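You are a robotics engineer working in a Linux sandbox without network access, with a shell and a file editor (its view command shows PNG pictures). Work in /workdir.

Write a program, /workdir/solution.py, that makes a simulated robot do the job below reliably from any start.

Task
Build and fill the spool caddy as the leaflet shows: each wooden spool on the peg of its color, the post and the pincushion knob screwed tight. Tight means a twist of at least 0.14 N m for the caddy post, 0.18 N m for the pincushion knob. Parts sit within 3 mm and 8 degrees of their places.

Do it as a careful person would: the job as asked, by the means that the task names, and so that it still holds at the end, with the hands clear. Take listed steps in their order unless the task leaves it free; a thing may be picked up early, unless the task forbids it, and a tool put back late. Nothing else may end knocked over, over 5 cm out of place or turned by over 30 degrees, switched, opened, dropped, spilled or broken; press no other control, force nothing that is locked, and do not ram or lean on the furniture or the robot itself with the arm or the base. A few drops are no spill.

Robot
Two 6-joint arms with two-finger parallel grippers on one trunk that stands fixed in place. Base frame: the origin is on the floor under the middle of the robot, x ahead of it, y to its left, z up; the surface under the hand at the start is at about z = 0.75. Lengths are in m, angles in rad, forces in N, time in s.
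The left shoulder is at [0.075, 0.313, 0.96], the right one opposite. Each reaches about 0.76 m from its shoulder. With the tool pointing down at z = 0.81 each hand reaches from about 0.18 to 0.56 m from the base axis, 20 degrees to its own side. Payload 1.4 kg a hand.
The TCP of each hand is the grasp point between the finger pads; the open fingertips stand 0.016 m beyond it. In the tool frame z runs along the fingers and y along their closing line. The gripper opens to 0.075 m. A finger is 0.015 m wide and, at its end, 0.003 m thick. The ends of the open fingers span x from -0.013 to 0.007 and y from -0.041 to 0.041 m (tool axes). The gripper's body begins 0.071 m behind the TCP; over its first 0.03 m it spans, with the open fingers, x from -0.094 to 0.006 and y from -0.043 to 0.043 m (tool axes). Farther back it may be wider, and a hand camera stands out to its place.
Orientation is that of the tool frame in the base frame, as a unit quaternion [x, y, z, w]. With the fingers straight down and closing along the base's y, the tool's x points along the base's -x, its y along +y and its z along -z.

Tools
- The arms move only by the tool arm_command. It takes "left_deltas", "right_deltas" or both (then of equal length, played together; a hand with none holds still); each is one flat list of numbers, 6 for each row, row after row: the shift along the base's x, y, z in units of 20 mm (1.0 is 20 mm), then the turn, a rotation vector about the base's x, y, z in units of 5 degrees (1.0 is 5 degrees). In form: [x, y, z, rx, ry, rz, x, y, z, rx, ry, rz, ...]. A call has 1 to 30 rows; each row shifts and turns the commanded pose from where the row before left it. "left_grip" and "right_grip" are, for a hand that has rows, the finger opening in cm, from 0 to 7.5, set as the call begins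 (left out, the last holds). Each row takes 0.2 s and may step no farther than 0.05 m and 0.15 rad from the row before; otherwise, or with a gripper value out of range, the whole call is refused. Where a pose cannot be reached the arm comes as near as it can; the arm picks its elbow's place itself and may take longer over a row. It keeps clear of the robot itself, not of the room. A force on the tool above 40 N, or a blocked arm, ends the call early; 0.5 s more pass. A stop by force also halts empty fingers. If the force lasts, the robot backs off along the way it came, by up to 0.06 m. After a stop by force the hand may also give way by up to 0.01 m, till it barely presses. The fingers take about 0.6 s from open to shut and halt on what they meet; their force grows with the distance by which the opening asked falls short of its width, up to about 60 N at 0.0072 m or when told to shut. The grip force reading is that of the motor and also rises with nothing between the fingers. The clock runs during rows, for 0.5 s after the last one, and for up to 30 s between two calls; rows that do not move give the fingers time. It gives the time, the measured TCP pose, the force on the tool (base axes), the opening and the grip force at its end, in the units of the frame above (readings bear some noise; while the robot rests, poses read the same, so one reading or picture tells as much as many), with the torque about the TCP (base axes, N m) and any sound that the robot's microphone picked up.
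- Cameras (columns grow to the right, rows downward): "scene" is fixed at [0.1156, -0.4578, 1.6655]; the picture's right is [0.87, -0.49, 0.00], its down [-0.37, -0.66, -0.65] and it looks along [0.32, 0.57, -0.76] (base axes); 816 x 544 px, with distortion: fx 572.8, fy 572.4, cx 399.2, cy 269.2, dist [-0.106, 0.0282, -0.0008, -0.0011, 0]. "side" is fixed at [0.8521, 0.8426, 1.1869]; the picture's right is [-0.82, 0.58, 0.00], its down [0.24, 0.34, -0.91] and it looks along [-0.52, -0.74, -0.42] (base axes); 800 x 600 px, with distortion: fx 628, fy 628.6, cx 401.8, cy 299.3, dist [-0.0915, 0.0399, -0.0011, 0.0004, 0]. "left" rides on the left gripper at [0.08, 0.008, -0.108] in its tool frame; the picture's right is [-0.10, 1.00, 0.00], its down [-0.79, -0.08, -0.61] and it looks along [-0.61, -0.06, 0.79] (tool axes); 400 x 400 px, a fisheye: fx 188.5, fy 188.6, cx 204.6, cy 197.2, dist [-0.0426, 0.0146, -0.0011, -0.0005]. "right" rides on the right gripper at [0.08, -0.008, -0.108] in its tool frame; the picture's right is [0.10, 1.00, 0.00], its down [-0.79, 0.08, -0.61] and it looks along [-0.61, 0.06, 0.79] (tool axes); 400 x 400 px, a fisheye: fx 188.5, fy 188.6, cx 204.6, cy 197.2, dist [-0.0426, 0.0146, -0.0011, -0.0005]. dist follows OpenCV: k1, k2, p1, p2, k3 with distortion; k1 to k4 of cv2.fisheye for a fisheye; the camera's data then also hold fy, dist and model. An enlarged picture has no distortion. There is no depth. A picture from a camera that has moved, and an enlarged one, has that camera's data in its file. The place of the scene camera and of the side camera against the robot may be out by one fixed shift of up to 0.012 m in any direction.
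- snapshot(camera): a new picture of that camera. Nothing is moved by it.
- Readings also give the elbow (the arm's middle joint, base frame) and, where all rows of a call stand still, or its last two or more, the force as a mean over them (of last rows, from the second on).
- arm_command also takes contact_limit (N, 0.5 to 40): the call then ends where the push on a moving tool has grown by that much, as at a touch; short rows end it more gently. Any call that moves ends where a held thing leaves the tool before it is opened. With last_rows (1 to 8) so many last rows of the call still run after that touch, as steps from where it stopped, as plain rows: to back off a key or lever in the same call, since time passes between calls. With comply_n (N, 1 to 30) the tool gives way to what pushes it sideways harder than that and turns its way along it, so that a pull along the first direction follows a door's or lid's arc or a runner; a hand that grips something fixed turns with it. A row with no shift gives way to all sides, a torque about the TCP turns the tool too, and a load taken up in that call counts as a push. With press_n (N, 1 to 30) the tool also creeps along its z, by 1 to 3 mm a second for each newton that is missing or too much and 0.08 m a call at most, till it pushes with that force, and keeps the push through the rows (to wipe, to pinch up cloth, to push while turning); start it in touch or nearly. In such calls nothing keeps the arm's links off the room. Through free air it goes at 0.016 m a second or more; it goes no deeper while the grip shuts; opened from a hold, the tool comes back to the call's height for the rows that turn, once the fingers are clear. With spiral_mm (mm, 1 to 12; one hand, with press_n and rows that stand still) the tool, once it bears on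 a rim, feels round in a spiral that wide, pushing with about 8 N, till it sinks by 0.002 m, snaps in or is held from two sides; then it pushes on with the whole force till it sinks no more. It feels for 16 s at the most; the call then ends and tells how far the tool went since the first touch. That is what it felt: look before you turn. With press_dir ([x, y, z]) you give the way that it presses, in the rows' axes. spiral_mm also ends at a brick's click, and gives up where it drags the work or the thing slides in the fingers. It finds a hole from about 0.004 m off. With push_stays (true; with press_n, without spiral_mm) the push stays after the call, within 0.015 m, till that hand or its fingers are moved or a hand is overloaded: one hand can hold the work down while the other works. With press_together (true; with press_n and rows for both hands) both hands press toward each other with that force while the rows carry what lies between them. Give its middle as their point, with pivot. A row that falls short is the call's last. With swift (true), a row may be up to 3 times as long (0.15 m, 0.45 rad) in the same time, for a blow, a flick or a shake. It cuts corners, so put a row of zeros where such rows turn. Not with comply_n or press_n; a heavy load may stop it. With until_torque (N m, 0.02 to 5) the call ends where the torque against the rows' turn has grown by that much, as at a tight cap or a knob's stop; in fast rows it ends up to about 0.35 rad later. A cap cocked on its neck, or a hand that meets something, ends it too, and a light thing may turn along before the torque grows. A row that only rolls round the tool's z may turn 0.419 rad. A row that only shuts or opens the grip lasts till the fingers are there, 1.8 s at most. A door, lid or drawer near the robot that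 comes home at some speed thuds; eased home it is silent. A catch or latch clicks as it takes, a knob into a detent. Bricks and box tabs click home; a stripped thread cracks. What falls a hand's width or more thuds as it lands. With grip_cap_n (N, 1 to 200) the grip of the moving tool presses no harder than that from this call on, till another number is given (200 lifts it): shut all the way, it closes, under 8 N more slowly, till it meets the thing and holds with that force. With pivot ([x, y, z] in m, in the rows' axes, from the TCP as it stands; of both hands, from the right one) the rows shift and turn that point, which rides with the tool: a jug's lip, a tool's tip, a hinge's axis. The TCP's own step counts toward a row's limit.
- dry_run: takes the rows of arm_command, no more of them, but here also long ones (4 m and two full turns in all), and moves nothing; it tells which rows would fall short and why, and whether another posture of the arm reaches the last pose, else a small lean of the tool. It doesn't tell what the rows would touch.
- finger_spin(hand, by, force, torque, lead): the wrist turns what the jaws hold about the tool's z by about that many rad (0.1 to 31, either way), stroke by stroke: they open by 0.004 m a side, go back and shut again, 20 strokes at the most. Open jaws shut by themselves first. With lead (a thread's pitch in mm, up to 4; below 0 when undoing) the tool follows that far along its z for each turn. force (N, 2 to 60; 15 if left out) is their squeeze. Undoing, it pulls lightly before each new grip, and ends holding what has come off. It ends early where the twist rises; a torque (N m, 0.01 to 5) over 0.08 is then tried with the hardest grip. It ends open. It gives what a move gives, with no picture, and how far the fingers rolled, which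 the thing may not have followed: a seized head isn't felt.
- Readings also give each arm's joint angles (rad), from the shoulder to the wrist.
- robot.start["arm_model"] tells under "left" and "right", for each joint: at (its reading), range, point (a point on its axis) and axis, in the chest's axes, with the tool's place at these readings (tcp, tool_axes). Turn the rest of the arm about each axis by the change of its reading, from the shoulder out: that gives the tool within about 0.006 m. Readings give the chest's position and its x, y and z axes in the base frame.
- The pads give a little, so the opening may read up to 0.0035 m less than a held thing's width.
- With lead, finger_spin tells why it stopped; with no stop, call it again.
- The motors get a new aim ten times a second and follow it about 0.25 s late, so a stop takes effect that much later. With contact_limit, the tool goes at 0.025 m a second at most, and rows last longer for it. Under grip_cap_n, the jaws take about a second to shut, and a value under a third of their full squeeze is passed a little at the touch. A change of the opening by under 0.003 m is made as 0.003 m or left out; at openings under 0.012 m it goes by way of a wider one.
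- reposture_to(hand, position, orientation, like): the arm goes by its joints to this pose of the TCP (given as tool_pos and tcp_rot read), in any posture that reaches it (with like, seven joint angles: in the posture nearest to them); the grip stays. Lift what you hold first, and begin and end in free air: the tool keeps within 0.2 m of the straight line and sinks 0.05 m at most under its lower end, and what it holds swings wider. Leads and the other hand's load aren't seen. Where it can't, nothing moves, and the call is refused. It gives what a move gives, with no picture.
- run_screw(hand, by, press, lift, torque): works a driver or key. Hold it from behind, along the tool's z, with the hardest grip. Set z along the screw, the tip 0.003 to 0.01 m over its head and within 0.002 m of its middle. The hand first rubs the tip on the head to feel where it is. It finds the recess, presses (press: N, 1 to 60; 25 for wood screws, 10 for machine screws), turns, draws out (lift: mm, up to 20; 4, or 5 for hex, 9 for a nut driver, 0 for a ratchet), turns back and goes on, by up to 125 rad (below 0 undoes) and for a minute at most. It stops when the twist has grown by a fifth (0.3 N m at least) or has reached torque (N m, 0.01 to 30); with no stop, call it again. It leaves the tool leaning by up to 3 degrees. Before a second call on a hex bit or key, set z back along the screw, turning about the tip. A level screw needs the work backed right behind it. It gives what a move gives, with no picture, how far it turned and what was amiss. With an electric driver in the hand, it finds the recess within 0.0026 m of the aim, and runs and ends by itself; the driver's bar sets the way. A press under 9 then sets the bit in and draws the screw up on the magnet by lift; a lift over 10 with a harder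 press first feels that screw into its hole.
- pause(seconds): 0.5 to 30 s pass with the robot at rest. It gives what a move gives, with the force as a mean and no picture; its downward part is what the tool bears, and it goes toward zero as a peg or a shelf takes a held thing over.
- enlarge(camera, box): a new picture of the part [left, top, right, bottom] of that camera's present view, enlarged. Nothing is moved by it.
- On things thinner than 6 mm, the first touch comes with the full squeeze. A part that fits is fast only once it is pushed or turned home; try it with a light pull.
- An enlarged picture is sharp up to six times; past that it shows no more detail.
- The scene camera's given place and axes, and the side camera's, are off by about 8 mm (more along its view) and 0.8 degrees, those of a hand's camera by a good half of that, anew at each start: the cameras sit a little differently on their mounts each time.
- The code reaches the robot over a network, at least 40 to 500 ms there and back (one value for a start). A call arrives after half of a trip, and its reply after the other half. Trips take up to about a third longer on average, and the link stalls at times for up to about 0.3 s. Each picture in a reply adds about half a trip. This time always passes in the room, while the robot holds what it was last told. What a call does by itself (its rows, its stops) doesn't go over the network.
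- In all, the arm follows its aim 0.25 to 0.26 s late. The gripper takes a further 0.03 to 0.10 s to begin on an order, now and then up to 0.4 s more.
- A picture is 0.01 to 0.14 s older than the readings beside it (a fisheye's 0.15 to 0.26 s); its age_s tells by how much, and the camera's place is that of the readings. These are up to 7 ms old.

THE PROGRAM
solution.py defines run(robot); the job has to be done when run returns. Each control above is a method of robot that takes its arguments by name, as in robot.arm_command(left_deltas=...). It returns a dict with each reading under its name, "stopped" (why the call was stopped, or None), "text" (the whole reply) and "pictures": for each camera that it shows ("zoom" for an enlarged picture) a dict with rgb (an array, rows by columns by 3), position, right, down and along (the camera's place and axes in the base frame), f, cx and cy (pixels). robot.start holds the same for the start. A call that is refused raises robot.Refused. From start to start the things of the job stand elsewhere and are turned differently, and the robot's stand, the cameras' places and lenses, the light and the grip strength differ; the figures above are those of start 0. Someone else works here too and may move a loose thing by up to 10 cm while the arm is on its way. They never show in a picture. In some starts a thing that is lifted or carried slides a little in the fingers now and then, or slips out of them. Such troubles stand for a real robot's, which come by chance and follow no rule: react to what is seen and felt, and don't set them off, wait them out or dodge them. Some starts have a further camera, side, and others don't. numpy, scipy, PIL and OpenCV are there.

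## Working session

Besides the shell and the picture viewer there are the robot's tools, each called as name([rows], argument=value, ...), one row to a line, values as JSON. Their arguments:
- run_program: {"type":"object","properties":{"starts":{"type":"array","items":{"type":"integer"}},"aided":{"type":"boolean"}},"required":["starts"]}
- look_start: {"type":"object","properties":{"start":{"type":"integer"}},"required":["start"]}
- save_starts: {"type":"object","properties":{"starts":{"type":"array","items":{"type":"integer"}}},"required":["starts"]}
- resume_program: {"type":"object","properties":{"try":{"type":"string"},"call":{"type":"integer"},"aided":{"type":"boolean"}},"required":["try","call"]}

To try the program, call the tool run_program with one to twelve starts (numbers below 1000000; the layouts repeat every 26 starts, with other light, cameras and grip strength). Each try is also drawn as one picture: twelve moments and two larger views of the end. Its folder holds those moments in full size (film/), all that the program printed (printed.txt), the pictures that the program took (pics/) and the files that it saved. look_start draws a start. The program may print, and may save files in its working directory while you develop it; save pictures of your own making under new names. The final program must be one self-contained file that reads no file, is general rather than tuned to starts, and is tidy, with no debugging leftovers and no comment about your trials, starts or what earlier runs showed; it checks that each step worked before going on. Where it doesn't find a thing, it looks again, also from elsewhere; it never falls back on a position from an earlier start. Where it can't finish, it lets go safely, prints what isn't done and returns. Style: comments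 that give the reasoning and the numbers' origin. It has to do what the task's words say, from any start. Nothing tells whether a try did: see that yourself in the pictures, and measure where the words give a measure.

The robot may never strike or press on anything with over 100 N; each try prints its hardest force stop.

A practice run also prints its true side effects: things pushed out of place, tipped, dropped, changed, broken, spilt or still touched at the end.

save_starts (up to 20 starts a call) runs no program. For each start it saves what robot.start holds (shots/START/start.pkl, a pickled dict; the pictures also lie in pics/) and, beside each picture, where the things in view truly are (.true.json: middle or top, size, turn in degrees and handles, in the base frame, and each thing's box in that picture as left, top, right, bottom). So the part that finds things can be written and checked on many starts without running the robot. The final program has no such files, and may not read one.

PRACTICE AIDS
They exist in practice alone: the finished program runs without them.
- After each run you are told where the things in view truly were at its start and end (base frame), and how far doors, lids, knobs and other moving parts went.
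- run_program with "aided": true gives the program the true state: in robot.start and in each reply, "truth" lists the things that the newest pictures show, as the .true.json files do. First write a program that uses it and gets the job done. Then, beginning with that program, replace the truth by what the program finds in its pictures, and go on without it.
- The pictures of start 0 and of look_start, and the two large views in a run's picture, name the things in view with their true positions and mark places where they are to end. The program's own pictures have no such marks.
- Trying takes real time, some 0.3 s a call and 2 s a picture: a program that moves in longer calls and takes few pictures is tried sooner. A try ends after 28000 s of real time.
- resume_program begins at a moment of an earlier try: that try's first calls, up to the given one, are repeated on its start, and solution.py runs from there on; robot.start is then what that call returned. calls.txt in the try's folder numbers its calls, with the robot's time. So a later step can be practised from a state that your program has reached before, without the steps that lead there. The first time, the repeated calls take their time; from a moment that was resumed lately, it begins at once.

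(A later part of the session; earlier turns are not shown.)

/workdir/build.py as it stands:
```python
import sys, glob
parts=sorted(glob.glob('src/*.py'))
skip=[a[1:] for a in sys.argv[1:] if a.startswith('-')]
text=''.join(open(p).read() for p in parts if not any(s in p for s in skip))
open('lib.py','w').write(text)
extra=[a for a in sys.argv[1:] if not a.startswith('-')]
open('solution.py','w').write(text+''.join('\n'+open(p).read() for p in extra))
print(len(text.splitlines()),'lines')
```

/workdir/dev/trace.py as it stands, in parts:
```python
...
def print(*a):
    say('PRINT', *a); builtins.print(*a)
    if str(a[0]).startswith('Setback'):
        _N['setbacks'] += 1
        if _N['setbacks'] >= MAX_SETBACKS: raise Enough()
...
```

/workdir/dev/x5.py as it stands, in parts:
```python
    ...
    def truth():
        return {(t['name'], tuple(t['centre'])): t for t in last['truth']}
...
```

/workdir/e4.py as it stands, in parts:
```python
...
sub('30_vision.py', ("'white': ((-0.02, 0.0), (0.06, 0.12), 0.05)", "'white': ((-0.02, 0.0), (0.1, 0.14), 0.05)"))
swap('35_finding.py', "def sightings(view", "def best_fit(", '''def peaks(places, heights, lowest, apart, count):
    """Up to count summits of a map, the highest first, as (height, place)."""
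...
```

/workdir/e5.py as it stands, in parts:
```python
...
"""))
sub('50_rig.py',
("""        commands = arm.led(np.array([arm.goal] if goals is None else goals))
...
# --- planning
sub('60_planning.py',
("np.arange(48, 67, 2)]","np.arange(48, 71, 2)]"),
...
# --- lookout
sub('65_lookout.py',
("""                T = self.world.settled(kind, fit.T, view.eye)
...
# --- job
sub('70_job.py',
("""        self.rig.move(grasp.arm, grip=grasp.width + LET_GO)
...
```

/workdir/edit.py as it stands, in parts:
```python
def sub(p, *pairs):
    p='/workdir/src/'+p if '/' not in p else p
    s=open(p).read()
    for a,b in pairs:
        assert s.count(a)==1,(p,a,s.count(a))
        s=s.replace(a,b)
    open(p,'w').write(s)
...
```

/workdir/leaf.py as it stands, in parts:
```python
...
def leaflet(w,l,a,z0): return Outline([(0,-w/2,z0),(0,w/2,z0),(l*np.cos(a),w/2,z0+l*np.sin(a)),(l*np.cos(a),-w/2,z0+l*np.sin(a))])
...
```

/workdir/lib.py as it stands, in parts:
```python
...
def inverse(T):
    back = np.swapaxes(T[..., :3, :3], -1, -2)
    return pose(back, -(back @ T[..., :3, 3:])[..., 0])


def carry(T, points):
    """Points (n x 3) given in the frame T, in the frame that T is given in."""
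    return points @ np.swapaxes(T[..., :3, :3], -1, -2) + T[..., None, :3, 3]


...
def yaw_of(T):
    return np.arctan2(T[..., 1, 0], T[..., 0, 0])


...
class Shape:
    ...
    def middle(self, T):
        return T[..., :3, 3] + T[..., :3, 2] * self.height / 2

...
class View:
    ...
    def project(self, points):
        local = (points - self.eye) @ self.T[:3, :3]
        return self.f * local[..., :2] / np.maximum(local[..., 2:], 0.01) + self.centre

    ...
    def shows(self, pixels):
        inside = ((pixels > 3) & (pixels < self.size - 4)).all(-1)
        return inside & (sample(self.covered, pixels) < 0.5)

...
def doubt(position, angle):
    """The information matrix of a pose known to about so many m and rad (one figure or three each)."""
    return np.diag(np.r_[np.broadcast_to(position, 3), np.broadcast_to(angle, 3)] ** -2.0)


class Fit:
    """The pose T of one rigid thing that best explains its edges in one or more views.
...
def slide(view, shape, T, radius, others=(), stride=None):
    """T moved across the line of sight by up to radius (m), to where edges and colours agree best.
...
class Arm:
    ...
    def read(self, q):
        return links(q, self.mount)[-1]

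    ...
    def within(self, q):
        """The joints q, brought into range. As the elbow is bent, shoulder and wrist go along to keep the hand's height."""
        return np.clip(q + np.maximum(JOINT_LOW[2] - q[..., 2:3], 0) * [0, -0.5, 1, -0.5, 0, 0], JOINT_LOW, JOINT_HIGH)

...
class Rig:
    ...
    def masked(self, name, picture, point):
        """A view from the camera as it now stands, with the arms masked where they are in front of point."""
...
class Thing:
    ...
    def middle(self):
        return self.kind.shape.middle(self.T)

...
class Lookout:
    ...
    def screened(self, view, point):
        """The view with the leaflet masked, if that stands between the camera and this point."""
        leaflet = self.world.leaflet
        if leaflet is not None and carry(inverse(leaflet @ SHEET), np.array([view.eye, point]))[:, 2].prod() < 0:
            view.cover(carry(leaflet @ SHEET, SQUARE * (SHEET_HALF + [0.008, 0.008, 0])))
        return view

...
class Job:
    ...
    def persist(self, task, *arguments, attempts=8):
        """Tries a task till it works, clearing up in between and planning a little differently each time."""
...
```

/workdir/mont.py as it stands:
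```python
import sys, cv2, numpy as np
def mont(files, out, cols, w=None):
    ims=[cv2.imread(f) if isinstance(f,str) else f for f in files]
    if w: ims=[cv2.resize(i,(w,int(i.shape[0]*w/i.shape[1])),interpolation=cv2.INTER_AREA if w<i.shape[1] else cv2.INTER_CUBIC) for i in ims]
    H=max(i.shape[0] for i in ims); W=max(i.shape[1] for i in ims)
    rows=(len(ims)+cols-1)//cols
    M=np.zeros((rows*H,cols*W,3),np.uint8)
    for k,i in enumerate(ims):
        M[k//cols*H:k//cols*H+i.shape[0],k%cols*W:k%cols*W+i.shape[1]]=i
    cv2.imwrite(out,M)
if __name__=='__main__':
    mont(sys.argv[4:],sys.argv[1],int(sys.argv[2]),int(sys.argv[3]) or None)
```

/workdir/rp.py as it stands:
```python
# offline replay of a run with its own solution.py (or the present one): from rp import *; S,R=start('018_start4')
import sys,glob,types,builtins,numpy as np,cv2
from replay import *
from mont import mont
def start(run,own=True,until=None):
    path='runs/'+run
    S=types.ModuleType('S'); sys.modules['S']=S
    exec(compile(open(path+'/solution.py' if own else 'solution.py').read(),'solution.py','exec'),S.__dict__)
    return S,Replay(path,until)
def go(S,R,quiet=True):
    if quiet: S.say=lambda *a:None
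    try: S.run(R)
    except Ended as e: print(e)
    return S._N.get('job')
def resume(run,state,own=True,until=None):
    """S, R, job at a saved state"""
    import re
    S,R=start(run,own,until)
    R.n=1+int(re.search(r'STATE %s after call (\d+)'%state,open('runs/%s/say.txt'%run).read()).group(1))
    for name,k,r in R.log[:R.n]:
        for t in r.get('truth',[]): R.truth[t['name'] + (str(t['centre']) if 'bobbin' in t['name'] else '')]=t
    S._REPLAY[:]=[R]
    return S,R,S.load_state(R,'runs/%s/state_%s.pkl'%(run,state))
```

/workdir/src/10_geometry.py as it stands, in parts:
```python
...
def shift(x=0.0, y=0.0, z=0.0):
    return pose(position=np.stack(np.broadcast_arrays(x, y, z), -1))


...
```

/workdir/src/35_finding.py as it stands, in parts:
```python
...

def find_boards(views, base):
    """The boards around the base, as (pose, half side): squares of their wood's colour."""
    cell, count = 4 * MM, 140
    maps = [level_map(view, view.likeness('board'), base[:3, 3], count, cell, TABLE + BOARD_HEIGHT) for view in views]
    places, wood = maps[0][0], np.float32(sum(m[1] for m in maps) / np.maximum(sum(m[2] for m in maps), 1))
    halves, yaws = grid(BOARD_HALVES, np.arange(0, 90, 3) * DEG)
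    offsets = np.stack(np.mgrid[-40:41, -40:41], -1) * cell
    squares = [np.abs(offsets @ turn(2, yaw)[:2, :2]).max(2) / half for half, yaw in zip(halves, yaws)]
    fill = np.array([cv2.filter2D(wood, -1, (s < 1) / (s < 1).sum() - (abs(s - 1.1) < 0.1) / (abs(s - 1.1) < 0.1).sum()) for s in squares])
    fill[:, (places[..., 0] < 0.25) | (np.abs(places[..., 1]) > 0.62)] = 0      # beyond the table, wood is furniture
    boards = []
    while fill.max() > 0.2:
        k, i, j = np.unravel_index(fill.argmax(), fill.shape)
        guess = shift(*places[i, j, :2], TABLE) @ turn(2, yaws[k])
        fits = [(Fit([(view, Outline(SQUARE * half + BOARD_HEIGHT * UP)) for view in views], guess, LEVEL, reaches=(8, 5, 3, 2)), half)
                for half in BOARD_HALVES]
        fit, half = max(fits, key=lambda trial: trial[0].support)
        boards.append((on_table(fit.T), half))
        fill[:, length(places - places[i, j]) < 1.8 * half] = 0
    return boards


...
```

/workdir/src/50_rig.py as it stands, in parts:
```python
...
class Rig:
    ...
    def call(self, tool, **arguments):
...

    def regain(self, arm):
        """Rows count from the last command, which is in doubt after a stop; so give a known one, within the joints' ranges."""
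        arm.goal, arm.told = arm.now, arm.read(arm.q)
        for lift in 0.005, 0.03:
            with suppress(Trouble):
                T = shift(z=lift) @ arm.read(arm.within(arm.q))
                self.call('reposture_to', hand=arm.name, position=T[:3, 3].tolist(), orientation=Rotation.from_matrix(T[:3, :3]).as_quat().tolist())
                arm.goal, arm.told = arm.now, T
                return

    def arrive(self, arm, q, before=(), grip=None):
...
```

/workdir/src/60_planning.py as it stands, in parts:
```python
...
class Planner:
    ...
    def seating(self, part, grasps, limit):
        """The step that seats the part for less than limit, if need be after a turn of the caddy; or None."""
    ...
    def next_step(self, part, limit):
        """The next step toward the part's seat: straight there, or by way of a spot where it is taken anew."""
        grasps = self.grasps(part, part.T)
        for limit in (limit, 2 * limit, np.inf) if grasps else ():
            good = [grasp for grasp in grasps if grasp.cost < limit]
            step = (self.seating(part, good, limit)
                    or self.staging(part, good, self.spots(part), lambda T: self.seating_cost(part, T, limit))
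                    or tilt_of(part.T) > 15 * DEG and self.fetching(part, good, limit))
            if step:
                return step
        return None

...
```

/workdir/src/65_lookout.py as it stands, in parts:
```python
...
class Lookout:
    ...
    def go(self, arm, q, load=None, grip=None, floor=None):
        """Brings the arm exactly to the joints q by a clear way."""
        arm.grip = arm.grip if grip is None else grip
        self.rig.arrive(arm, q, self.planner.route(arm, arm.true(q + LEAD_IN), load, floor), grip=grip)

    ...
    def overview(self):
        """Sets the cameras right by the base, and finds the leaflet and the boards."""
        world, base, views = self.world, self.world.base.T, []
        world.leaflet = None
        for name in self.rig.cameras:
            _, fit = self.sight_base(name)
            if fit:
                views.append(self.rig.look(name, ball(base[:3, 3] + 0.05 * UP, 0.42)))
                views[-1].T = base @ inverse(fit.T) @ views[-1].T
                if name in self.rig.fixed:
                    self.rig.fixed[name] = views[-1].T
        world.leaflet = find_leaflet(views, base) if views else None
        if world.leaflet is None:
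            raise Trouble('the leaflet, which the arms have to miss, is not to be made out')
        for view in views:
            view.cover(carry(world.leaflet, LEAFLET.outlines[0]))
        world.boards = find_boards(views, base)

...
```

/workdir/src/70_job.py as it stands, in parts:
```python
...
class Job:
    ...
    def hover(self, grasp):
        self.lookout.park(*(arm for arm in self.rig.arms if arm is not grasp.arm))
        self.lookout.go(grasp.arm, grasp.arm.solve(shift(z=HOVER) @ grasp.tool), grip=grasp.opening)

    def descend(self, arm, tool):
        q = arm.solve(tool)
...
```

```bash
cd /workdir; cat > t77.py <<'EOF'
from rp import *
S,R,job=resume('033_start84','6')
np.set_printoptions(precision=3,suppress=True,linewidth=200)
L=S.Lookout
old=L.in_sight
def ins(s,name,points,others=()):
    r=old(s,name,points,others)
    if s.dbg:
        v=s.rig.masked(name,s.rig.lenses[name],points.mean(0)); a=v.shows(v.project(points)).mean()
        v=s.screened(v,points.mean(0)); b=v.shows(v.project(points)).mean()
        sh=S.carry(S.inverse(s.world.leaflet@S.SHEET),np.array([v.eye,points.mean(0)]))
        loc=S.carry(S.inverse(v.T),S.carry(s.world.leaflet@S.SHEET,S.SHEET_CORNERS))[:4,2]
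        print('  in_sight',R.n,name,'%.2f'%r,'masked %.2f screened %.2f'%(a,b),'eye,pt in sheet',sh.ravel(),'corner depth',loc)
    return r
L.in_sight=ins; L.dbg=False
oc=L.confirm
def conf(s,part,names):
    s.dbg='blue' in part.kind.name
    r=oc(s,part,names); s.dbg=False
    print('confirm',part.kind.name,r,R.n); return r
L.confirm=conf
orf=S.refit
def rf(view,kind,T,radius,others=(),shade=0.0):
    r=orf(view,kind,T,radius,others,shade)
    if job.lookout.dbg:
        T2,_=S.slide(view,kind.shape,T,radius,others); fit=S.Fit([(view,kind.shape)],T2,S.doubt(0.006,0.1),others)
        print('    refit',bool(r),'covered %.2f'%view.covered.mean(),'sup %.2f seen %.0f weakest %.2f'%(fit.support,fit.seen,fit.weakest),kind.shape.middle(fit.T))
    return r
S.refit=rf
S.say=lambda *a:None
R.until=560
try:
    job.persist(job.install,job.world.parts[7])
except Ended as e: print(e)
print([ (t['name'],t['centre']) for t in R.truth.values() if 'blue' in t['name'] or 'leaf' in t['name'] or 'base' in t['name']], job.world.base.T[:3,3], job.world.leaflet[:3,3], S.yaw_of(job.world.leaflet)/S.DEG, job.world.boards)
EOF
grep -n STATE runs/033_start84/say.txt | head -12; OMP_NUM_THREADS=1 python3 t77.py
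```

```text
6:[128 111] STATE survey after call 127
31:[232 380] STATE 0 after call 231
43:[271 436] STATE 1 after call 270
55:[305 483] STATE 2 after call 304
66:[336 528] STATE 3 after call 335
78:[370 572] STATE 4 after call 369
90:[409 627] STATE 5 after call 408
102:[444 683] STATE 6 after call 443
132:[614 890] STATE 7 after call 613
148:[661 945] STATE 8 after call 660
181:[802 1357] STATE 9 after call 801
198:[849 1434] STATE 10 after call 848
Setback: no hand can get at the blue spool.
confirm thimble True 448
confirm upper tier True 449
  in_sight 449 scene 0.31 masked 1.00 screened 0.31 eye,pt in sheet [ 0.543 -0.806  0.179 -0.118  0.216 -0.001] corner depth [0.993 0.699 0.914 1.207]
  in_sight 449 left 0.38 masked 0.68 screened 0.38 eye,pt in sheet [-0.093  0.387  0.587 -0.118  0.216 -0.001] corner depth [0.617 0.81  0.79  0.597]
  in_sight 449 right 0.07 masked 1.00 screened 0.12 eye,pt in sheet [-0.11  -0.539  0.603 -0.118  0.216 -0.001] corner depth [0.888 0.701 0.683 0.871]
  in_sight 449 side 0.53 masked 1.00 screened 0.53 eye,pt in sheet [-0.027  0.857  0.592 -0.118  0.216 -0.001] corner depth [0.817 1.188 1.225 0.854]
confirm blue spool True 449
confirm bobbin True 450
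confirm bobbin True 451
confirm pincushion knob True 452
confirm bobbin True 453
Setback: no hand can get at the blue spool.
confirm thimble True 455
confirm upper tier True 456
  in_sight 456 scene 0.31 masked 1.00 screened 0.31 eye,pt in sheet [ 0.543 -0.806  0.179 -0.118  0.216 -0.001] corner depth [0.993 0.699 0.914 1.207]
  in_sight 456 left 0.38 masked 0.68 screened 0.38 eye,pt in sheet [-0.093  0.387  0.587 -0.118  0.216 -0.001] corner depth [0.617 0.81  0.79  0.597]
  in_sight 456 right 0.08 masked 1.00 screened 0.12 eye,pt in sheet [-0.11  -0.539  0.603 -0.118  0.216 -0.001] corner depth [0.888 0.701 0.683 0.871]
  in_sight 456 side 0.53 masked 1.00 screened 0.53 eye,pt in sheet [-0.027  0.857  0.592 -0.118  0.216 -0.001] corner depth [0.817 1.188 1.225 0.854]
confirm blue spool True 456
confirm bobbin True 457
confirm bobbin True 458
confirm pincushion knob True 459
confirm bobbin True 460
  in_sight 461 left 0.41 masked 1.00 screened 0.41 eye,pt in sheet [-0.104  0.196  0.164 -0.118  0.216 -0.001] corner depth [0.235 0.179 0.086 0.142]
  in_sight 461 scene 0.21 masked 0.91 screened 0.21 eye,pt in sheet [ 0.543 -0.806  0.179 -0.118  0.216 -0.001] corner depth [0.993 0.699 0.914 1.207]
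  in_sight 461 right 0.04 masked 1.00 screened 0.06 eye,pt in sheet [-0.11  -0.539  0.603 -0.118  0.216 -0.001] corner depth [0.889 0.701 0.683 0.871]
  in_sight 461 side 0.53 masked 1.00 screened 0.53 eye,pt in sheet [-0.027  0.857  0.592 -0.118  0.216 -0.001] corner depth [0.817 1.188 1.225 0.854]
confirm blue spool True 461
Setback: the fingers missed the blue spool.
confirm thimble True 467
confirm upper tier True 468
confirm bobbin True 469
confirm bobbin True 470
confirm pincushion knob True 471
confirm bobbin True 472
  in_sight 502 left 1.00 masked 1.00 screened 1.00 eye,pt in sheet [-0.116  0.272  0.136 -0.114  0.255 -0.015] corner depth [0.245 0.274 0.139 0.11 ]
    refit False covered 0.09 sup 0.40 seen 218 weakest 0.28 [0.686 0.346 0.774]
    refit False covered 0.09 sup 0.42 seen 222 weakest 0.39 [0.684 0.345 0.775]
    refit False covered 0.09 sup 0.42 seen 218 weakest 0.28 [0.686 0.346 0.774]
    refit False covered 0.09 sup 0.34 seen 227 weakest 0.32 [0.683 0.345 0.775]
    refit False covered 0.09 sup 0.34 seen 229 weakest 0.33 [0.684 0.348 0.775]
    refit False covered 0.09 sup 0.19 seen 129 weakest 0.09 [0.683 0.348 0.769]
    refit False covered 0.09 sup 0.48 seen 233 weakest 0.10 [0.685 0.339 0.773]
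    refit False covered 0.09 sup 0.18 seen 165 weakest 0.17 [0.685 0.354 0.772]
    refit False covered 0.09 sup 0.21 seen 157 weakest 0.17 [0.686 0.353 0.771]
  in_sight 503 scene 0.10 masked 0.99 screened 0.10 eye,pt in sheet [ 0.543 -0.806  0.179 -0.114  0.255 -0.015] corner depth [0.993 0.699 0.914 1.207]
  in_sight 503 right 0.40 masked 1.00 screened 0.42 eye,pt in sheet [-0.11  -0.539  0.603 -0.114  0.255 -0.015] corner depth [0.889 0.701 0.683 0.871]
  in_sight 503 side 1.00 masked 1.00 screened 1.00 eye,pt in sheet [-0.027  0.857  0.592 -0.114  0.255 -0.015] corner depth [0.817 1.188 1.225 0.854]
    refit True covered 0.24 sup 0.97 seen 297 weakest 0.95 [0.697 0.346 0.771]
confirm blue spool True 504
Setback: the hand does not get down to the blue spool.
confirm thimble True 509
confirm upper tier True 510
confirm bobbin True 511
confirm bobbin True 512
  in_sight 512 scene 0.10 masked 1.00 screened 0.10 eye,pt in sheet [ 0.543 -0.806  0.179 -0.113  0.267 -0.017] corner depth [0.993 0.699 0.914 1.207]
  in_sight 512 left 1.00 masked 1.00 screened 1.00 eye,pt in sheet [-0.094  0.387  0.589 -0.113  0.267 -0.017] corner depth [0.619 0.814 0.793 0.598]
    refit True covered 0.18 sup 0.80 seen 102 weakest 0.76 [0.69  0.345 0.775]
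confirm blue spool True 513
confirm pincushion knob True 514
confirm bobbin True 515
  in_sight 516 left 1.00 masked 1.00 screened 1.00 eye,pt in sheet [-0.11   0.352  0.095 -0.114  0.254 -0.016] corner depth [0.251 0.544 0.436 0.144]
    refit False covered 0.18 sup 0.33 seen 224 weakest 0.19 [0.69  0.351 0.773]
    refit False covered 0.18 sup 0.35 seen 235 weakest 0.31 [0.685 0.353 0.775]
    refit False covered 0.18 sup 0.36 seen 225 weakest 0.28 [0.69  0.35  0.773]
    refit False covered 0.18 sup 0.22 seen 201 weakest 0.21 [0.694 0.347 0.771]
    refit False covered 0.18 sup 0.29 seen 143 weakest 0.23 [0.693 0.348 0.771]
    refit False covered 0.18 sup 0.19 seen 142 weakest 0.12 [0.688 0.353 0.767]
    refit False covered 0.18 sup 0.27 seen 247 weakest 0.22 [0.691 0.351 0.772]
    refit False covered 0.18 sup 0.20 seen 173 weakest 0.14 [0.688 0.352 0.775]
    refit False covered 0.18 sup 0.17 seen 246 weakest 0.13 [0.688 0.352 0.776]
  in_sight 517 scene 0.09 masked 1.00 screened 0.09 eye,pt in sheet [ 0.543 -0.806  0.179 -0.114  0.254 -0.016] corner depth [0.993 0.699 0.914 1.207]
  in_sight 517 right 0.14 masked 0.78 screened 0.19 eye,pt in sheet [-0.11  -0.539  0.603 -0.114  0.254 -0.016] corner depth [0.889 0.701 0.683 0.871]
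  in_sight 517 side 0.03 masked 0.03 screened 0.03 eye,pt in sheet [-0.027  0.857  0.592 -0.114  0.254 -0.016] corner depth [0.817 1.188 1.225 0.854]
confirm blue spool False 517
end of log at 560
[('caddy base', [0.52, 0.091, 0.775]), ('blue wooden spool', [0.704, 0.339, 0.77]), ('spool caddy leaflet', [0.76, 0.09, 0.883])] [0.514 0.097 0.75 ] [0.656 0.092 0.75 ] 0.833388213211809 [(array([[ 1.   , -0.017,  0.   ,  0.528],
       [ 0.017,  1.   ,  0.   ,  0.328],
       [ 0.   ,  0.   ,  1.   ,  0.75 ],
       [ 0.   ,  0.   ,  0.   ,  1.   ]]), 0.095), (array([[ 1.   , -0.001,  0.   ,  0.534],
       [ 0.001,  1.   ,  0.   , -0.142],
       [ 0.   ,  0.   ,  1.   ,  0.75 ],
       [ 0.   ,  0.   ,  0.   ,  1.   ]]), 0.105), (array([[ 1.   , -0.013,  0.   ,  0.968],
       [ 0.013,  1.   ,  0.   ,  0.303],
       [ 0.   ,  0.   ,  1.   ,  0.75 ],
       [ 0.   ,  0.   ,  0.   ,  1.   ]]), 0.095), (array([[ 0.686, -0.728,  0.   ,  0.785],
       [ 0.728,  0.686,  0.   ,  0.309],
       [ 0.   ,  0.   ,  1.   ,  0.75 ],
       [ 0.   ,  0.   ,  0.   ,  1.   ]]), 0.105)]
```

```bash
cd /workdir; for r in runs/03[0-3]_*; do grep -h "overview" $r/say.txt | tail -1 | sed -e "s|^|$(basename $r) |" -e 's/overview base.*leaflet/leaflet/' | cut -c1-260; done
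```

```text
030_start0 [69 95] leaflet [659.52  78.61] 1.40 boards [[520.0, 318.0, 1, 0.095], [535.0, -142.0, 1, 0.105], [989.0, -90.0, 0, 0.105], [976.0, 617.0, 15, 0.095]] true [([0.53, 0.315], -90.0), ([0.54, -0.145], -90.0)]
030_start10 [69 102] leaflet [680.05 110.42] -0.09 boards [[537.0, 323.0, 1, 0.095], [551.0, -137.0, 0, 0.105], [1018.0, 559.0, 88, 0.095]] true [([0.53, 0.315], -90.0), ([0.54, -0.145], -90.0)]
030_start15 [80 128] leaflet [670.31 110.78] -0.48 boards [[544.0, -96.0, 0, 0.105], [538.0, 365.0, 89, 0.095], [1074.0, 224.0, 43, 0.095]] true [([0.53, 0.365], -90.0), ([0.54, -0.095], -90.0)]
030_start38 [69 133] leaflet [618.26 399.63] 45.76 boards [[700.0, 147.0, 46, 0.105], [364.0, 461.0, 46, 0.095], [1086.0, -81.0, 45, 0.105], [914.0, 626.0, 46, 0.095]] true [([0.364, 0.456], -45.0), ([0.697, 0.138], -45.0)]
030_start53 [64 97] leaflet [650.13 132.23] 0.70 boards [[528.0, -100.0, 0, 0.105], [520.0, 360.0, 0, 0.095]] true [([0.53, 0.365], -90.0), ([0.54, -0.095], -90.0)]
030_start54 [64 98] leaflet [657.74  95.41] -0.30 boards [[534.0, -146.0, 0, 0.105], [526.0, 313.0, 90, 0.095], [1099.0, 448.0, 27, 0.105], [1079.0, 129.0, 0, 0.105], [975.0, -87.0, 32, 0.105]] true [([0.53, 0.315], -90.0), ([0.54, -0.145], -90.0)]
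030_start56 [69 102] leaflet [662.25  44.2 ] 0.49 boards [[540.0, -191.0, 0, 0.105], [528.0, 263.0, 12, 0.095], [792.0, -63.0, 0, 0.105], [1062.0, 362.0, 62, 0.095], [944.0, 231.0, 87, 0.105], [1042.0, -135.0, 0, 0.095]] true [([0.531, 0.259], -79.0), ([0.54, 
030_start58 [65 108] leaflet [660.51  89.72] -0.05 boards [[537.0, -144.0, 0, 0.105], [532.0, 325.0, 1, 0.095]] true [([0.534, 0.324], -89.0), ([0.54, -0.145], -90.0)]
030_start59 [64 122] leaflet [655.36 202.03] 0.47 boards [[535.0, -44.0, 0, 0.105], [526.0, 416.0, 90, 0.095], [1003.0, 160.0, 23, 0.105], [990.0, 354.0, 78, 0.105]] true [([0.53, 0.415], -90.0), ([0.54, -0.045], -90.0)]
030_start61 [70 114] leaflet [665.59 153.35] -0.52 boards [[538.0, -93.0, 0, 0.105], [517.0, 379.0, 89, 0.095], [981.0, 1.0, 33, 0.095]] true [([0.521, 0.377], -91.0), ([0.54, -0.095], -90.0)]
030_start63 [69 99] leaflet [663.98  27.27] -0.78 boards [[537.0, -201.0, 0, 0.105], [521.0, 268.0, 1, 0.095]] true [([0.519, 0.273], -89.0), ([0.54, -0.195], -90.0)]
030_start65 [64 124] leaflet [667.05 179.61] 1.63 boards [[532.0, 419.0, 2, 0.095], [539.0, -43.0, 0, 0.105], [1026.0, -61.0, 19, 0.095], [1088.0, 317.0, 67, 0.105], [1024.0, 111.0, 72, 0.095]] true [([0.533, 0.417], -88.0), ([0.54, -0.045], -90.0)]
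033_start10 [69 108] leaflet [679.88 110.63] -0.07 boards [[537.0, 323.0, 1, 0.095], [551.0, -137.0, 0, 0.105], [1020.0, 568.0, 80, 0.105]] true [([0.53, 0.315], -90.0), ([0.54, -0.145], -90.0)]
033_start28 [65 128] leaflet [657.89  96.44] 0.70 boards [[532.0, -147.0, 0, 0.105], [523.0, 314.0, 90, 0.095], [969.0, 251.0, 41, 0.105]] true [([0.53, 0.315], -90.0), ([0.54, -0.145], -90.0)]
033_start29 [64 124] leaflet [654.81  64.13] -0.38 boards [[518.0, 314.0, 90, 0.095], [527.0, -145.0, 0, 0.105], [1006.0, -109.0, 18, 0.095], [968.0, 468.0, 60, 0.095]] true [([0.53, 0.315], -90.0), ([0.54, -0.145], -90.0)]
033_start31 [65 103] leaflet [666.86  93.52] -1.14 boards [[533.0, 308.0, 0, 0.095], [542.0, -149.0, 0, 0.105], [1003.0, -70.0, 48, 0.095]] true [([0.53, 0.315], -90.0), ([0.54, -0.145], -90.0)]
033_start34 [70 115] leaflet [675.78 116.87] 2.84 boards [[532.0, 364.0, 0, 0.095], [542.0, -96.0, 0, 0.105], [973.0, -408.0, 35, 0.105], [971.0, -33.0, 44, 0.095], [1111.0, 174.0, 45, 0.095]] true [([0.53, 0.365], -90.0), ([0.54, -0.095], -90.0)]
033_start35 [65 115] leaflet [665.96 151.87] -0.56 boards [[538.0, -95.0, 0, 0.105], [517.0, 378.0, 89, 0.095], [1024.0, 23.0, 0, 0.095], [1005.0, 397.0, 68, 0.095]] true [([0.521, 0.377], -91.0), ([0.54, -0.095], -90.0)]
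033_start40 [69 117] leaflet [652.06  -4.02] -0.33 boards [[519.0, 219.0, 90, 0.095], [531.0, -241.0, 0, 0.105], [994.0, 247.0, 23, 0.105]] true [([0.53, 0.215], -90.0), ([0.54, -0.245], -90.0)]
033_start41 [81 116] leaflet [671.4  111.05] -0.44 boards [[546.0, -97.0, 0, 0.105], [539.0, 364.0, 0, 0.095]] true [([0.53, 0.365], -90.0), ([0.54, -0.095], -90.0)]
033_start64 [69 103] leaflet [618.68 397.11] 45.61 boards [[365.0, 460.0, 45, 0.095], [699.0, 145.0, 45, 0.105], [1081.0, -77.0, 45, 0.095]] true [([0.364, 0.456], -45.0), ([0.696, 0.138], -45.0)]
033_start84 [69 111] leaflet [655.92  91.79] 0.83 boards [[528.0, 328.0, 1, 0.095], [534.0, -142.0, 0, 0.105], [968.0, 303.0, 1, 0.095], [785.0, 309.0, 47, 0.105]] true [([0.534, 0.324], -89.0), ([0.54, -0.145], -90.0)]
033_start85 [64 103] leaflet [656.31 201.2 ] 0.29 boards [[536.0, -45.0, 0, 0.105], [526.0, 416.0, 90, 0.095]] true [([0.53, 0.415], -90.0), ([0.54, -0.045], -90.0)]
033_start91 [69 117] leaflet [663.62 178.09] 3.29 boards [[532.0, 420.0, 2, 0.095], [541.0, -43.0, 0, 0.105]] true [([0.54, -0.045], -90.0), ([0.533, 0.418], -88.0)]
```

```bash
cd /workdir; cp -r src bak/src_c16a; cat > e6.py <<'EOF'
from edit import *
sub('50_rig.py', ('''    def regain(self, arm):
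        """Rows count from the last command, which is in doubt after a stop; so give a known one, within the joints' ranges."""
        arm.goal, arm.told = arm.now, arm.read(arm.q)
        for lift in 0.005, 0.03:
            with suppress(Trouble):
                T = shift(z=lift) @ arm.read(arm.within(arm.q))
                self.call('reposture_to', hand=arm.name, position=T[:3, 3].tolist(), orientation=Rotation.from_matrix(T[:3, :3]).as_quat().tolist())
                arm.goal, arm.told = arm.now, T
                return
''', '''    def tell(self, arm, T):
        """Gives the command T outright, for later rows to count from. False if the robot will not take it."""
        with suppress(Trouble):
            self.call('reposture_to', hand=arm.name, position=T[:3, 3].tolist(), orientation=Rotation.from_matrix(T[:3, :3]).as_quat().tolist())
            arm.told = T
            return True
        return False

    def regain(self, arm):
        """The last command is in doubt after a stop; so give a known one, within the joints' ranges."""
        if not any(self.tell(arm, shift(z=lift) @ arm.read(arm.within(arm.q))) for lift in (0.005, 0.03)):
            arm.told = arm.read(arm.q)
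        arm.goal = arm.now
'''))
sub('70_job.py', ('''if arm is not grasp.arm))
        self.lookout.go(''', '''if arm is not grasp.arm))
        # Over hundreds of rows the robot's sum of them drifts from ours by a degree, which would spoil the fine moves.
        self.rig.tell(grasp.arm, grasp.arm.told)
        self.lookout.go('''))
sub('60_planning.py', ('''            step = (self.seating(part, good, limit)
''', '''            # Turning the caddy first is quick and safe, so it is preferred to a seat that is only just good enough.
            step = (self.seating(part, good, limit - 1.5) or self.seating(part, good, limit)
'''))
sub('35_finding.py', ('''def find_boards(views, base):
    """The boards around the base, as (pose, half side): squares of their wood's colour."""''', '''def find_boards(views, base, leaflet):
    """The boards beside the base, as (pose, half side): squares of their wood's colour."""'''),
 ('''    fill[:, (places[..., 0] < 0.25) | (np.abs(places[..., 1]) > 0.62)] = 0      # beyond the table, wood is furniture
''', '''    # Wood beyond the table's edges is furniture, and behind the leaflet it is that one's stand.
    fill[:, (places[..., 0] < 0.25) | (np.abs(places[..., 1]) > 0.62) | (carry(inverse(leaflet), places)[..., 0] > 0)] = 0
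'''))
sub('65_lookout.py', ('find_boards(views, base)', 'find_boards(views, base, world.leaflet)'))
EOF
PYTHONPATH=. python3 e6.py; sed -n 1,123p src/10_geometry.py; cat fake.py
```

```text
from contextlib import suppress
from dataclasses import dataclass, replace
from functools import cached_property
from itertools import combinations_with_replacement, islice, product

import cv2
import numpy as np
from scipy.optimize import least_squares
from scipy.spatial.transform import Rotation

MM = 0.001
DEG = np.pi / 180
UP = np.array([0.0, 0.0, 1.0])
TABLE = 0.75        # height of the table top, from the task


class Trouble(Exception):
    """A step did not work out; the caller looks again and retries, or gives up."""


# ---------------------------------------------------------------------------------------------
# Poses: 4 x 4 matrices in the robot's base frame. Most helpers also take stacks of them.
# ---------------------------------------------------------------------------------------------

def pose(rotation=np.eye(3), position=(0.0, 0.0, 0.0)):
    rotation, position = np.asarray(rotation), np.asarray(position)
    T = np.zeros(np.broadcast_shapes(rotation.shape[:-2], position.shape[:-1]) + (4, 4))
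    T[..., :3, :3], T[..., :3, 3], T[..., 3, 3] = rotation, position, 1.0
    return T


def shift(x=0.0, y=0.0, z=0.0):
    return pose(position=np.stack(np.broadcast_arrays(x, y, z), -1))


def turn(axis, angle):
    """Rotation about the x, y or z axis (0, 1, 2)."""
    T = pose(position=np.zeros(np.shape(angle) + (3,)))
    i, j = (axis + 1) % 3, (axis + 2) % 3
    T[..., i, i] = T[..., j, j] = np.cos(angle)
    T[..., j, i], T[..., i, j] = np.sin(angle), -np.sin(angle)
    return T


def inverse(T):
    back = np.swapaxes(T[..., :3, :3], -1, -2)
    return pose(back, -(back @ T[..., :3, 3:])[..., 0])


def carry(T, points):
    """Points (n x 3) given in the frame T, in the frame that T is given in."""
    return points @ np.swapaxes(T[..., :3, :3], -1, -2) + T[..., None, :3, 3]


def nudged(T, step):
    """T shifted by step[:3] and turned about its own origin by the rotation vector step[3:]."""
    spin = Rotation.from_rotvec(step[..., 3:].reshape(-1, 3)).as_matrix().reshape(step.shape[:-1] + (3, 3))
    return pose(spin @ T[..., :3, :3], T[..., :3, 3] + step[..., :3])


def between(A, B):
    """The step that nudges A to B."""
    move, spin = B[..., :3, 3] - A[..., :3, 3], B[..., :3, :3] @ np.swapaxes(A[..., :3, :3], -1, -2)
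    return np.concatenate([move, Rotation.from_matrix(spin.reshape(-1, 3, 3)).as_rotvec().reshape(move.shape)], -1)


def length(v):
    return np.linalg.norm(v, axis=-1)


def unit(v):
    return v / (length(v)[..., None] + 1e-12)


def wrap(angle, period=2 * np.pi):
    return (angle + period / 2) % period - period / 2


def yaw_of(T):
    return np.arctan2(T[..., 1, 0], T[..., 0, 0])


def tilt_of(T):
    return np.arccos(np.clip(T[..., 2, 2], -1, 1))


def heading_of(v):
    return np.arctan2(v[..., 1], v[..., 0])


def on_table(T):
    """T set level on the table; its place and yaw stay."""
    return shift(*T[:2, 3], TABLE) @ turn(2, yaw_of(T))


def lowered(T, eye, by):
    """T moved along the line of sight from eye till it is lower by so much."""
    sight = T[:3, 3] - eye
    return pose(position=sight * by / max(-sight[2], 0.01)) @ T


def about(point, T):
    """The motion T, made about this point in place of the origin."""
    return pose(position=point) @ T @ pose(position=-point)


def grid(*axes):
    """All combinations of the given values, as one flat array for each."""
    return [values.ravel() for values in np.meshgrid(*axes, indexing='ij')]


def ball(centre, radius):
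    """Points that span a ball."""
    return centre + radius * np.r_[np.eye(3), -np.eye(3)]


def tool_facing(heading, pitch):
    """Fingers closing level, and leaning by pitch from straight down toward heading.

    The hand camera is then on the side away from heading.
    """
    return turn(2, heading) @ turn(1, np.pi - np.asarray(pitch))

# runs the Job logic against a kinematic stand-in (no pictures), to catch coding errors and planning dead ends
import sys,time,pickle,numpy as np
import lib
from lib import *
import t13
class Fake:
    class Refused(Exception): pass
    def __init__(s,n):
        s.start=pickle.load(open(f'shots/{n}/start.pkl','rb')); s.A={a:Arm(a,s.start) for a in ('left','right')}; s.clock=0; s.calls=0
        s.cmd={a:A.read(A.q) for a,A in s.A.items()}; s.q={a:A.q for a,A in s.A.items()}; s.open={a:0.075 for a in s.A}; s.rng=np.random.default_rng(n)
    def reply(s):
        r={'stopped':None,'text':''}; s.calls+=1; s.clock+=0.8
        for a,A in s.A.items():
            T=A.read(s.q[a]); r.update({a+'_tool_pos':T[:3,3],a+'_tcp_rot':Rotation.from_matrix(T[:3,:3]).as_quat(),a+'_opening':s.open[a],a+'_force':np.zeros(3),a+'_moment':np.zeros(3)})
        return r
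    def follow(s,a):
        c=joints_for(s.cmd[a],s.A[a].mount); c=c-lead(c,0); lag=lead(c,1)-lead(c,0)+s.rng.normal(0,0.001,6); s.q[a]=np.clip(s.q[a],c-lag,c+lag)
    def reposture_to(s,hand,position,orientation,like=None):
        s.cmd[hand]=pose(Rotation.from_quat(orientation).as_matrix(),position); s.follow(hand); return s.reply()
    def arm_command(s,**k):
        for a in s.A:
            if a+'_deltas' in k:
                rows=np.reshape(k[a+'_deltas'],(-1,6))*np.repeat([0.02,5*DEG],3); assert 1<=len(rows)<=30 and length(rows[:,:3]).max()<=0.05 and length(rows[:,3:]).max()<=0.15
                if a+'_grip' in k:
                    g=k[a+'_grip']/100; p=s.job.rig.arms[a=='right'].tool[:3,3]
                    near=any(length(t.middle-p)<0.04 for t in s.job.world.things())
                    s.open[a]=g+0.009 if near and g<s.open[a]-0.01 and len(rows)<4 else g
                for r in rows: s.cmd[a]=nudged(s.cmd[a],r); s.follow(a); s.clock+=0.2
        return s.reply()
def play(n):
    R=Fake(n); job=R.job=Job(R); w,_=t13.make(n); W=job.world; W.boards,W.leaflet,W.base.T=w.boards,w.leaflet,w.base.T
    for p,o in zip(W.parts,w.parts): p.T=o.T
    L=job.lookout; count=[0]
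    def survey():
        for arm in job.rig.arms: job.rig.regain(arm)
        L.park(*job.rig.arms)
    L.survey=survey; L.locate_tier=lambda:None; L.still_seated=lambda p:True; L.review=lambda *a:None; L.confirm=lambda *a:True; L.in_hand=lambda arm,part,held:held
    def hunt(p): raise Trouble('unknown')
    L.hunt=hunt
    def gauge(arm,part,seat,held=None): return (arm.tool@held,held) if held is not None else (shift(z=part.thread if not count[0] else 0)@seat.pose,None)
    L.gauge=gauge
    def locate(names,turned=0.0):
        if turned and turned!=np.pi/2:
            count[0]+=1
            if count[0]>3: W.follow(W.base,W.base.T@turn(2,-turned+3*DEG))
    L.locate_caddy=locate
    old=job.put_on
    def put_on(step):
        if step.part.press: count[0]=0
        old(step); count[0]+=not step.part.press
    job.put_on=put_on; t=time.time(); job.run(); print(n,'clock %.0f calls %d cpu %.0f'%(R.clock,R.calls,time.time()-t),flush=True)
for n in map(int,sys.argv[1:]): play(n)
```

```bash
cd /workdir; python3 build.py; cat f1.txt f2.txt; (OMP_NUM_THREADS=1 timeout 560 python3 fake.py 0 2 4 6 8 10 12 > f1n.txt 2>&1 &) ; OMP_NUM_THREADS=1 timeout 560 python3 fake.py 1 3 5 7 9 11 13 > f2n.txt 2>&1; sleep 5; cat f1n.txt f2n.txt
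```

```text
2433 lines
The caddy is built and filled.
10 clock 589 calls 214 cpu 35
The caddy is built and filled.
12 clock 660 calls 246 cpu 85
The caddy is built and filled.
14 clock 754 calls 269 cpu 95
The caddy is built and filled.
0 clock 660 calls 239 cpu 35
The caddy is built and filled.
2 clock 690 calls 253 cpu 63
The caddy is built and filled.
4 clock 607 calls 224 cpu 44
The caddy is built and filled.
6 clock 658 calls 239 cpu 35
The caddy is built and filled.
8 clock 596 calls 219 cpu 33
The caddy is built and filled.
13 clock 686 calls 251 cpu 61
The caddy is built and filled.
1 clock 594 calls 220 cpu 34
The caddy is built and filled.
3 clock 678 calls 243 cpu 87
The caddy is built and filled.
5 clock 681 calls 238 cpu 51
The caddy is built and filled.
7 clock 699 calls 254 cpu 77
The caddy is built and filled.
9 clock 625 calls 224 cpu 45
The caddy is built and filled.
11 clock 658 calls 234 cpu 37
The caddy is built and filled.
15 clock 688 calls 244 cpu 74
The caddy is built and filled.
0 clock 672 calls 256 cpu 38
The caddy is built and filled.
2 clock 719 calls 275 cpu 66
The caddy is built and filled.
4 clock 618 calls 241 cpu 49
The caddy is built and filled.
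6 clock 686 calls 261 cpu 36
The caddy is built and filled.
8 clock 675 calls 261 cpu 42
The caddy is built and filled.
10 clock 616 calls 240 cpu 39
The caddy is built and filled.
12 clock 678 calls 268 cpu 85
The caddy is built and filled.
1 clock 630 calls 248 cpu 38
The caddy is built and filled.
3 clock 806 calls 301 cpu 103
The caddy is built and filled.
5 clock 713 calls 264 cpu 55
The caddy is built and filled.
7 clock 728 calls 282 cpu 88
The caddy is built and filled.
9 clock 658 calls 251 cpu 52
The caddy is built and filled.
11 clock 694 calls 259 cpu 42
The caddy is built and filled.
13 clock 703 calls 272 cpu 66
```

```bash
cd /workdir; cat dev/log.py; cat build.py; cat sy; df -h . | tail -1; du -sh runs
```

```text
import pickle, time, traceback, io, sys, builtins
np.set_printoptions(precision=2, suppress=True, linewidth=220)
class Logged:
    """Wraps the robot: records every call for offline replay."""
    def __init__(s, robot):
        s.r = robot; s.start = robot.start; s.Refused = robot.Refused; s.f = open('log.pkl', 'wb'); s.n = 0; s.truth = {}
        s.clock = robot.start['clock']; s.put('start', {}, robot.start)
    def put(s, name, k, r):
        r = dict(r); r['pictures'] = {c: {**p, 'rgb': cv2.imencode('.png', p['rgb'])[1]} for c, p in r.get('pictures', {}).items()}
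        pickle.dump((name, k, r), s.f); s.f.flush(); s.clock = r.get('clock', s.clock); s.n += 1
        for t in r.get('truth', []): s.truth[t['name'] + (str(t['centre']) if 'bobbin' in t['name'] else '')] = t
    def __getattr__(s, name):
        def f(**k):
            try: r = getattr(s.r, name)(**k)
            except s.Refused as e:
                pickle.dump((name, k, {'refused': str(e)}), s.f); s.f.flush(); raise
            s.put(name, k, r); return r
        return f
_OUT, _REPLAY = [], []
def say(*a):
    line = ' '.join(('%.2f' % x if isinstance(x, float) else str(x)) for x in a)
    if _OUT: _OUT[0].write('[%d %.0f] ' % (_OUT[1].n, _OUT[1].clock) + line + '\n'); _OUT[0].flush()
    else: builtins.print('[%d]' % _REPLAY[0].n if _REPLAY else '', line)
def logged(main):
    def run(robot):
        if type(robot).__name__ == 'Replay': _REPLAY[:] = [robot]; return main(robot)
        r = Logged(robot); _OUT[:] = [open('say.txt', 'w'), r]; t = time.time()
        try: main(r)
        except Exception: say(traceback.format_exc()); print(traceback.format_exc()[-700:])
        say('real time', time.time() - t)
    return run
def draw(view, items, k=2):
    im = cv2.resize(view.rgb[..., ::-1], None, fx=k, fy=k, interpolation=cv2.INTER_CUBIC)
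    for shape, T in items:
        for u in visible_edges(view, shape, T, [i for i in items if i[1] is not T and hasattr(i[0], 'cast')], 5)[1]:
            cv2.circle(im, tuple(np.round(((u + 0.5) * k - 0.5) * 16).astype(int).tolist()), 14, (255, 255, 0), -1, cv2.LINE_AA, 4)
    return im


_KINDS = {k.name: k for k in [BASE_KIND, POST_KIND, TIER_KIND, KNOB_KIND, BOBBIN_KIND, THIMBLE_KIND, *SPOOL_KINDS.values()]}
class _P(pickle.Pickler):
    def persistent_id(s, o):
        if o is s.robot: return 'robot'
        if isinstance(o, Kind): return 'k:' + o.name
        if isinstance(o, np.ndarray) and o.dtype == np.uint8 and o.ndim == 3: return 'z:%d,%d,%d' % o.shape
        if isinstance(o, (type, Shape, type(say))):
            for k, v in globals().items():
                if v is o and k[0] != '_': return 'g:' + k
class _U(pickle.Unpickler):
    def persistent_load(s, k):
        return s.robot if k == 'robot' else _KINDS[k[2:]] if k[0] == 'k' else np.zeros(eval(k[2:]), np.uint8) if k[0] == 'z' else globals()[k[2:]]
def save_state(robot, name, state):
    if not _OUT: return
    with open('state_%s.pkl' % name, 'wb') as f:
        p = _P(f); p.robot = robot; p.dump(state)
    say('STATE', name, 'after call', robot.n - 1)
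def load_state(robot, path):
    u = _U(open(path, 'rb')); u.robot = robot; return u.load()
import sys, glob
parts=sorted(glob.glob('src/*.py'))
skip=[a[1:] for a in sys.argv[1:] if a.startswith('-')]
text=''.join(open(p).read() for p in parts if not any(s in p for s in skip))
open('lib.py','w').write(text)
extra=[a for a in sys.argv[1:] if not a.startswith('-')]
open('solution.py','w').write(text+''.join('\n'+open(p).read() for p in extra))
print(len(text.splitlines()),'lines')
#!/bin/bash
# sy run start from to : compact log between two call numbers
grep -v "overview\|calib\|STATE" runs/$1_start$2/say.txt | sed 's/  */ /g; s/\[ /[/g; s/ \]/]/g; s/ cpu [0-9.]*//; s/ dheld.*//' | awk -v a=$3 -v b=$4 '{n=substr($1,2)+0; if(n>=a&&n<=b)print}' | cut -c1-${5:-130}
/dev/vda        252G   27G   55G  33% /
25G	runs
```

```bash
cd /workdir; cat > dev/opt2.py <<'EOF'
MAX_SETBACKS, MAX_CLOCK = 16, 3600
EOF
python3 build.py dev/log.py dev/trace.py dev/opt2.py; python3 -c "import ast;ast.parse(open('solution.py').read())"; cp -r src bak/src_c16b
```

```text
2433 lines
```

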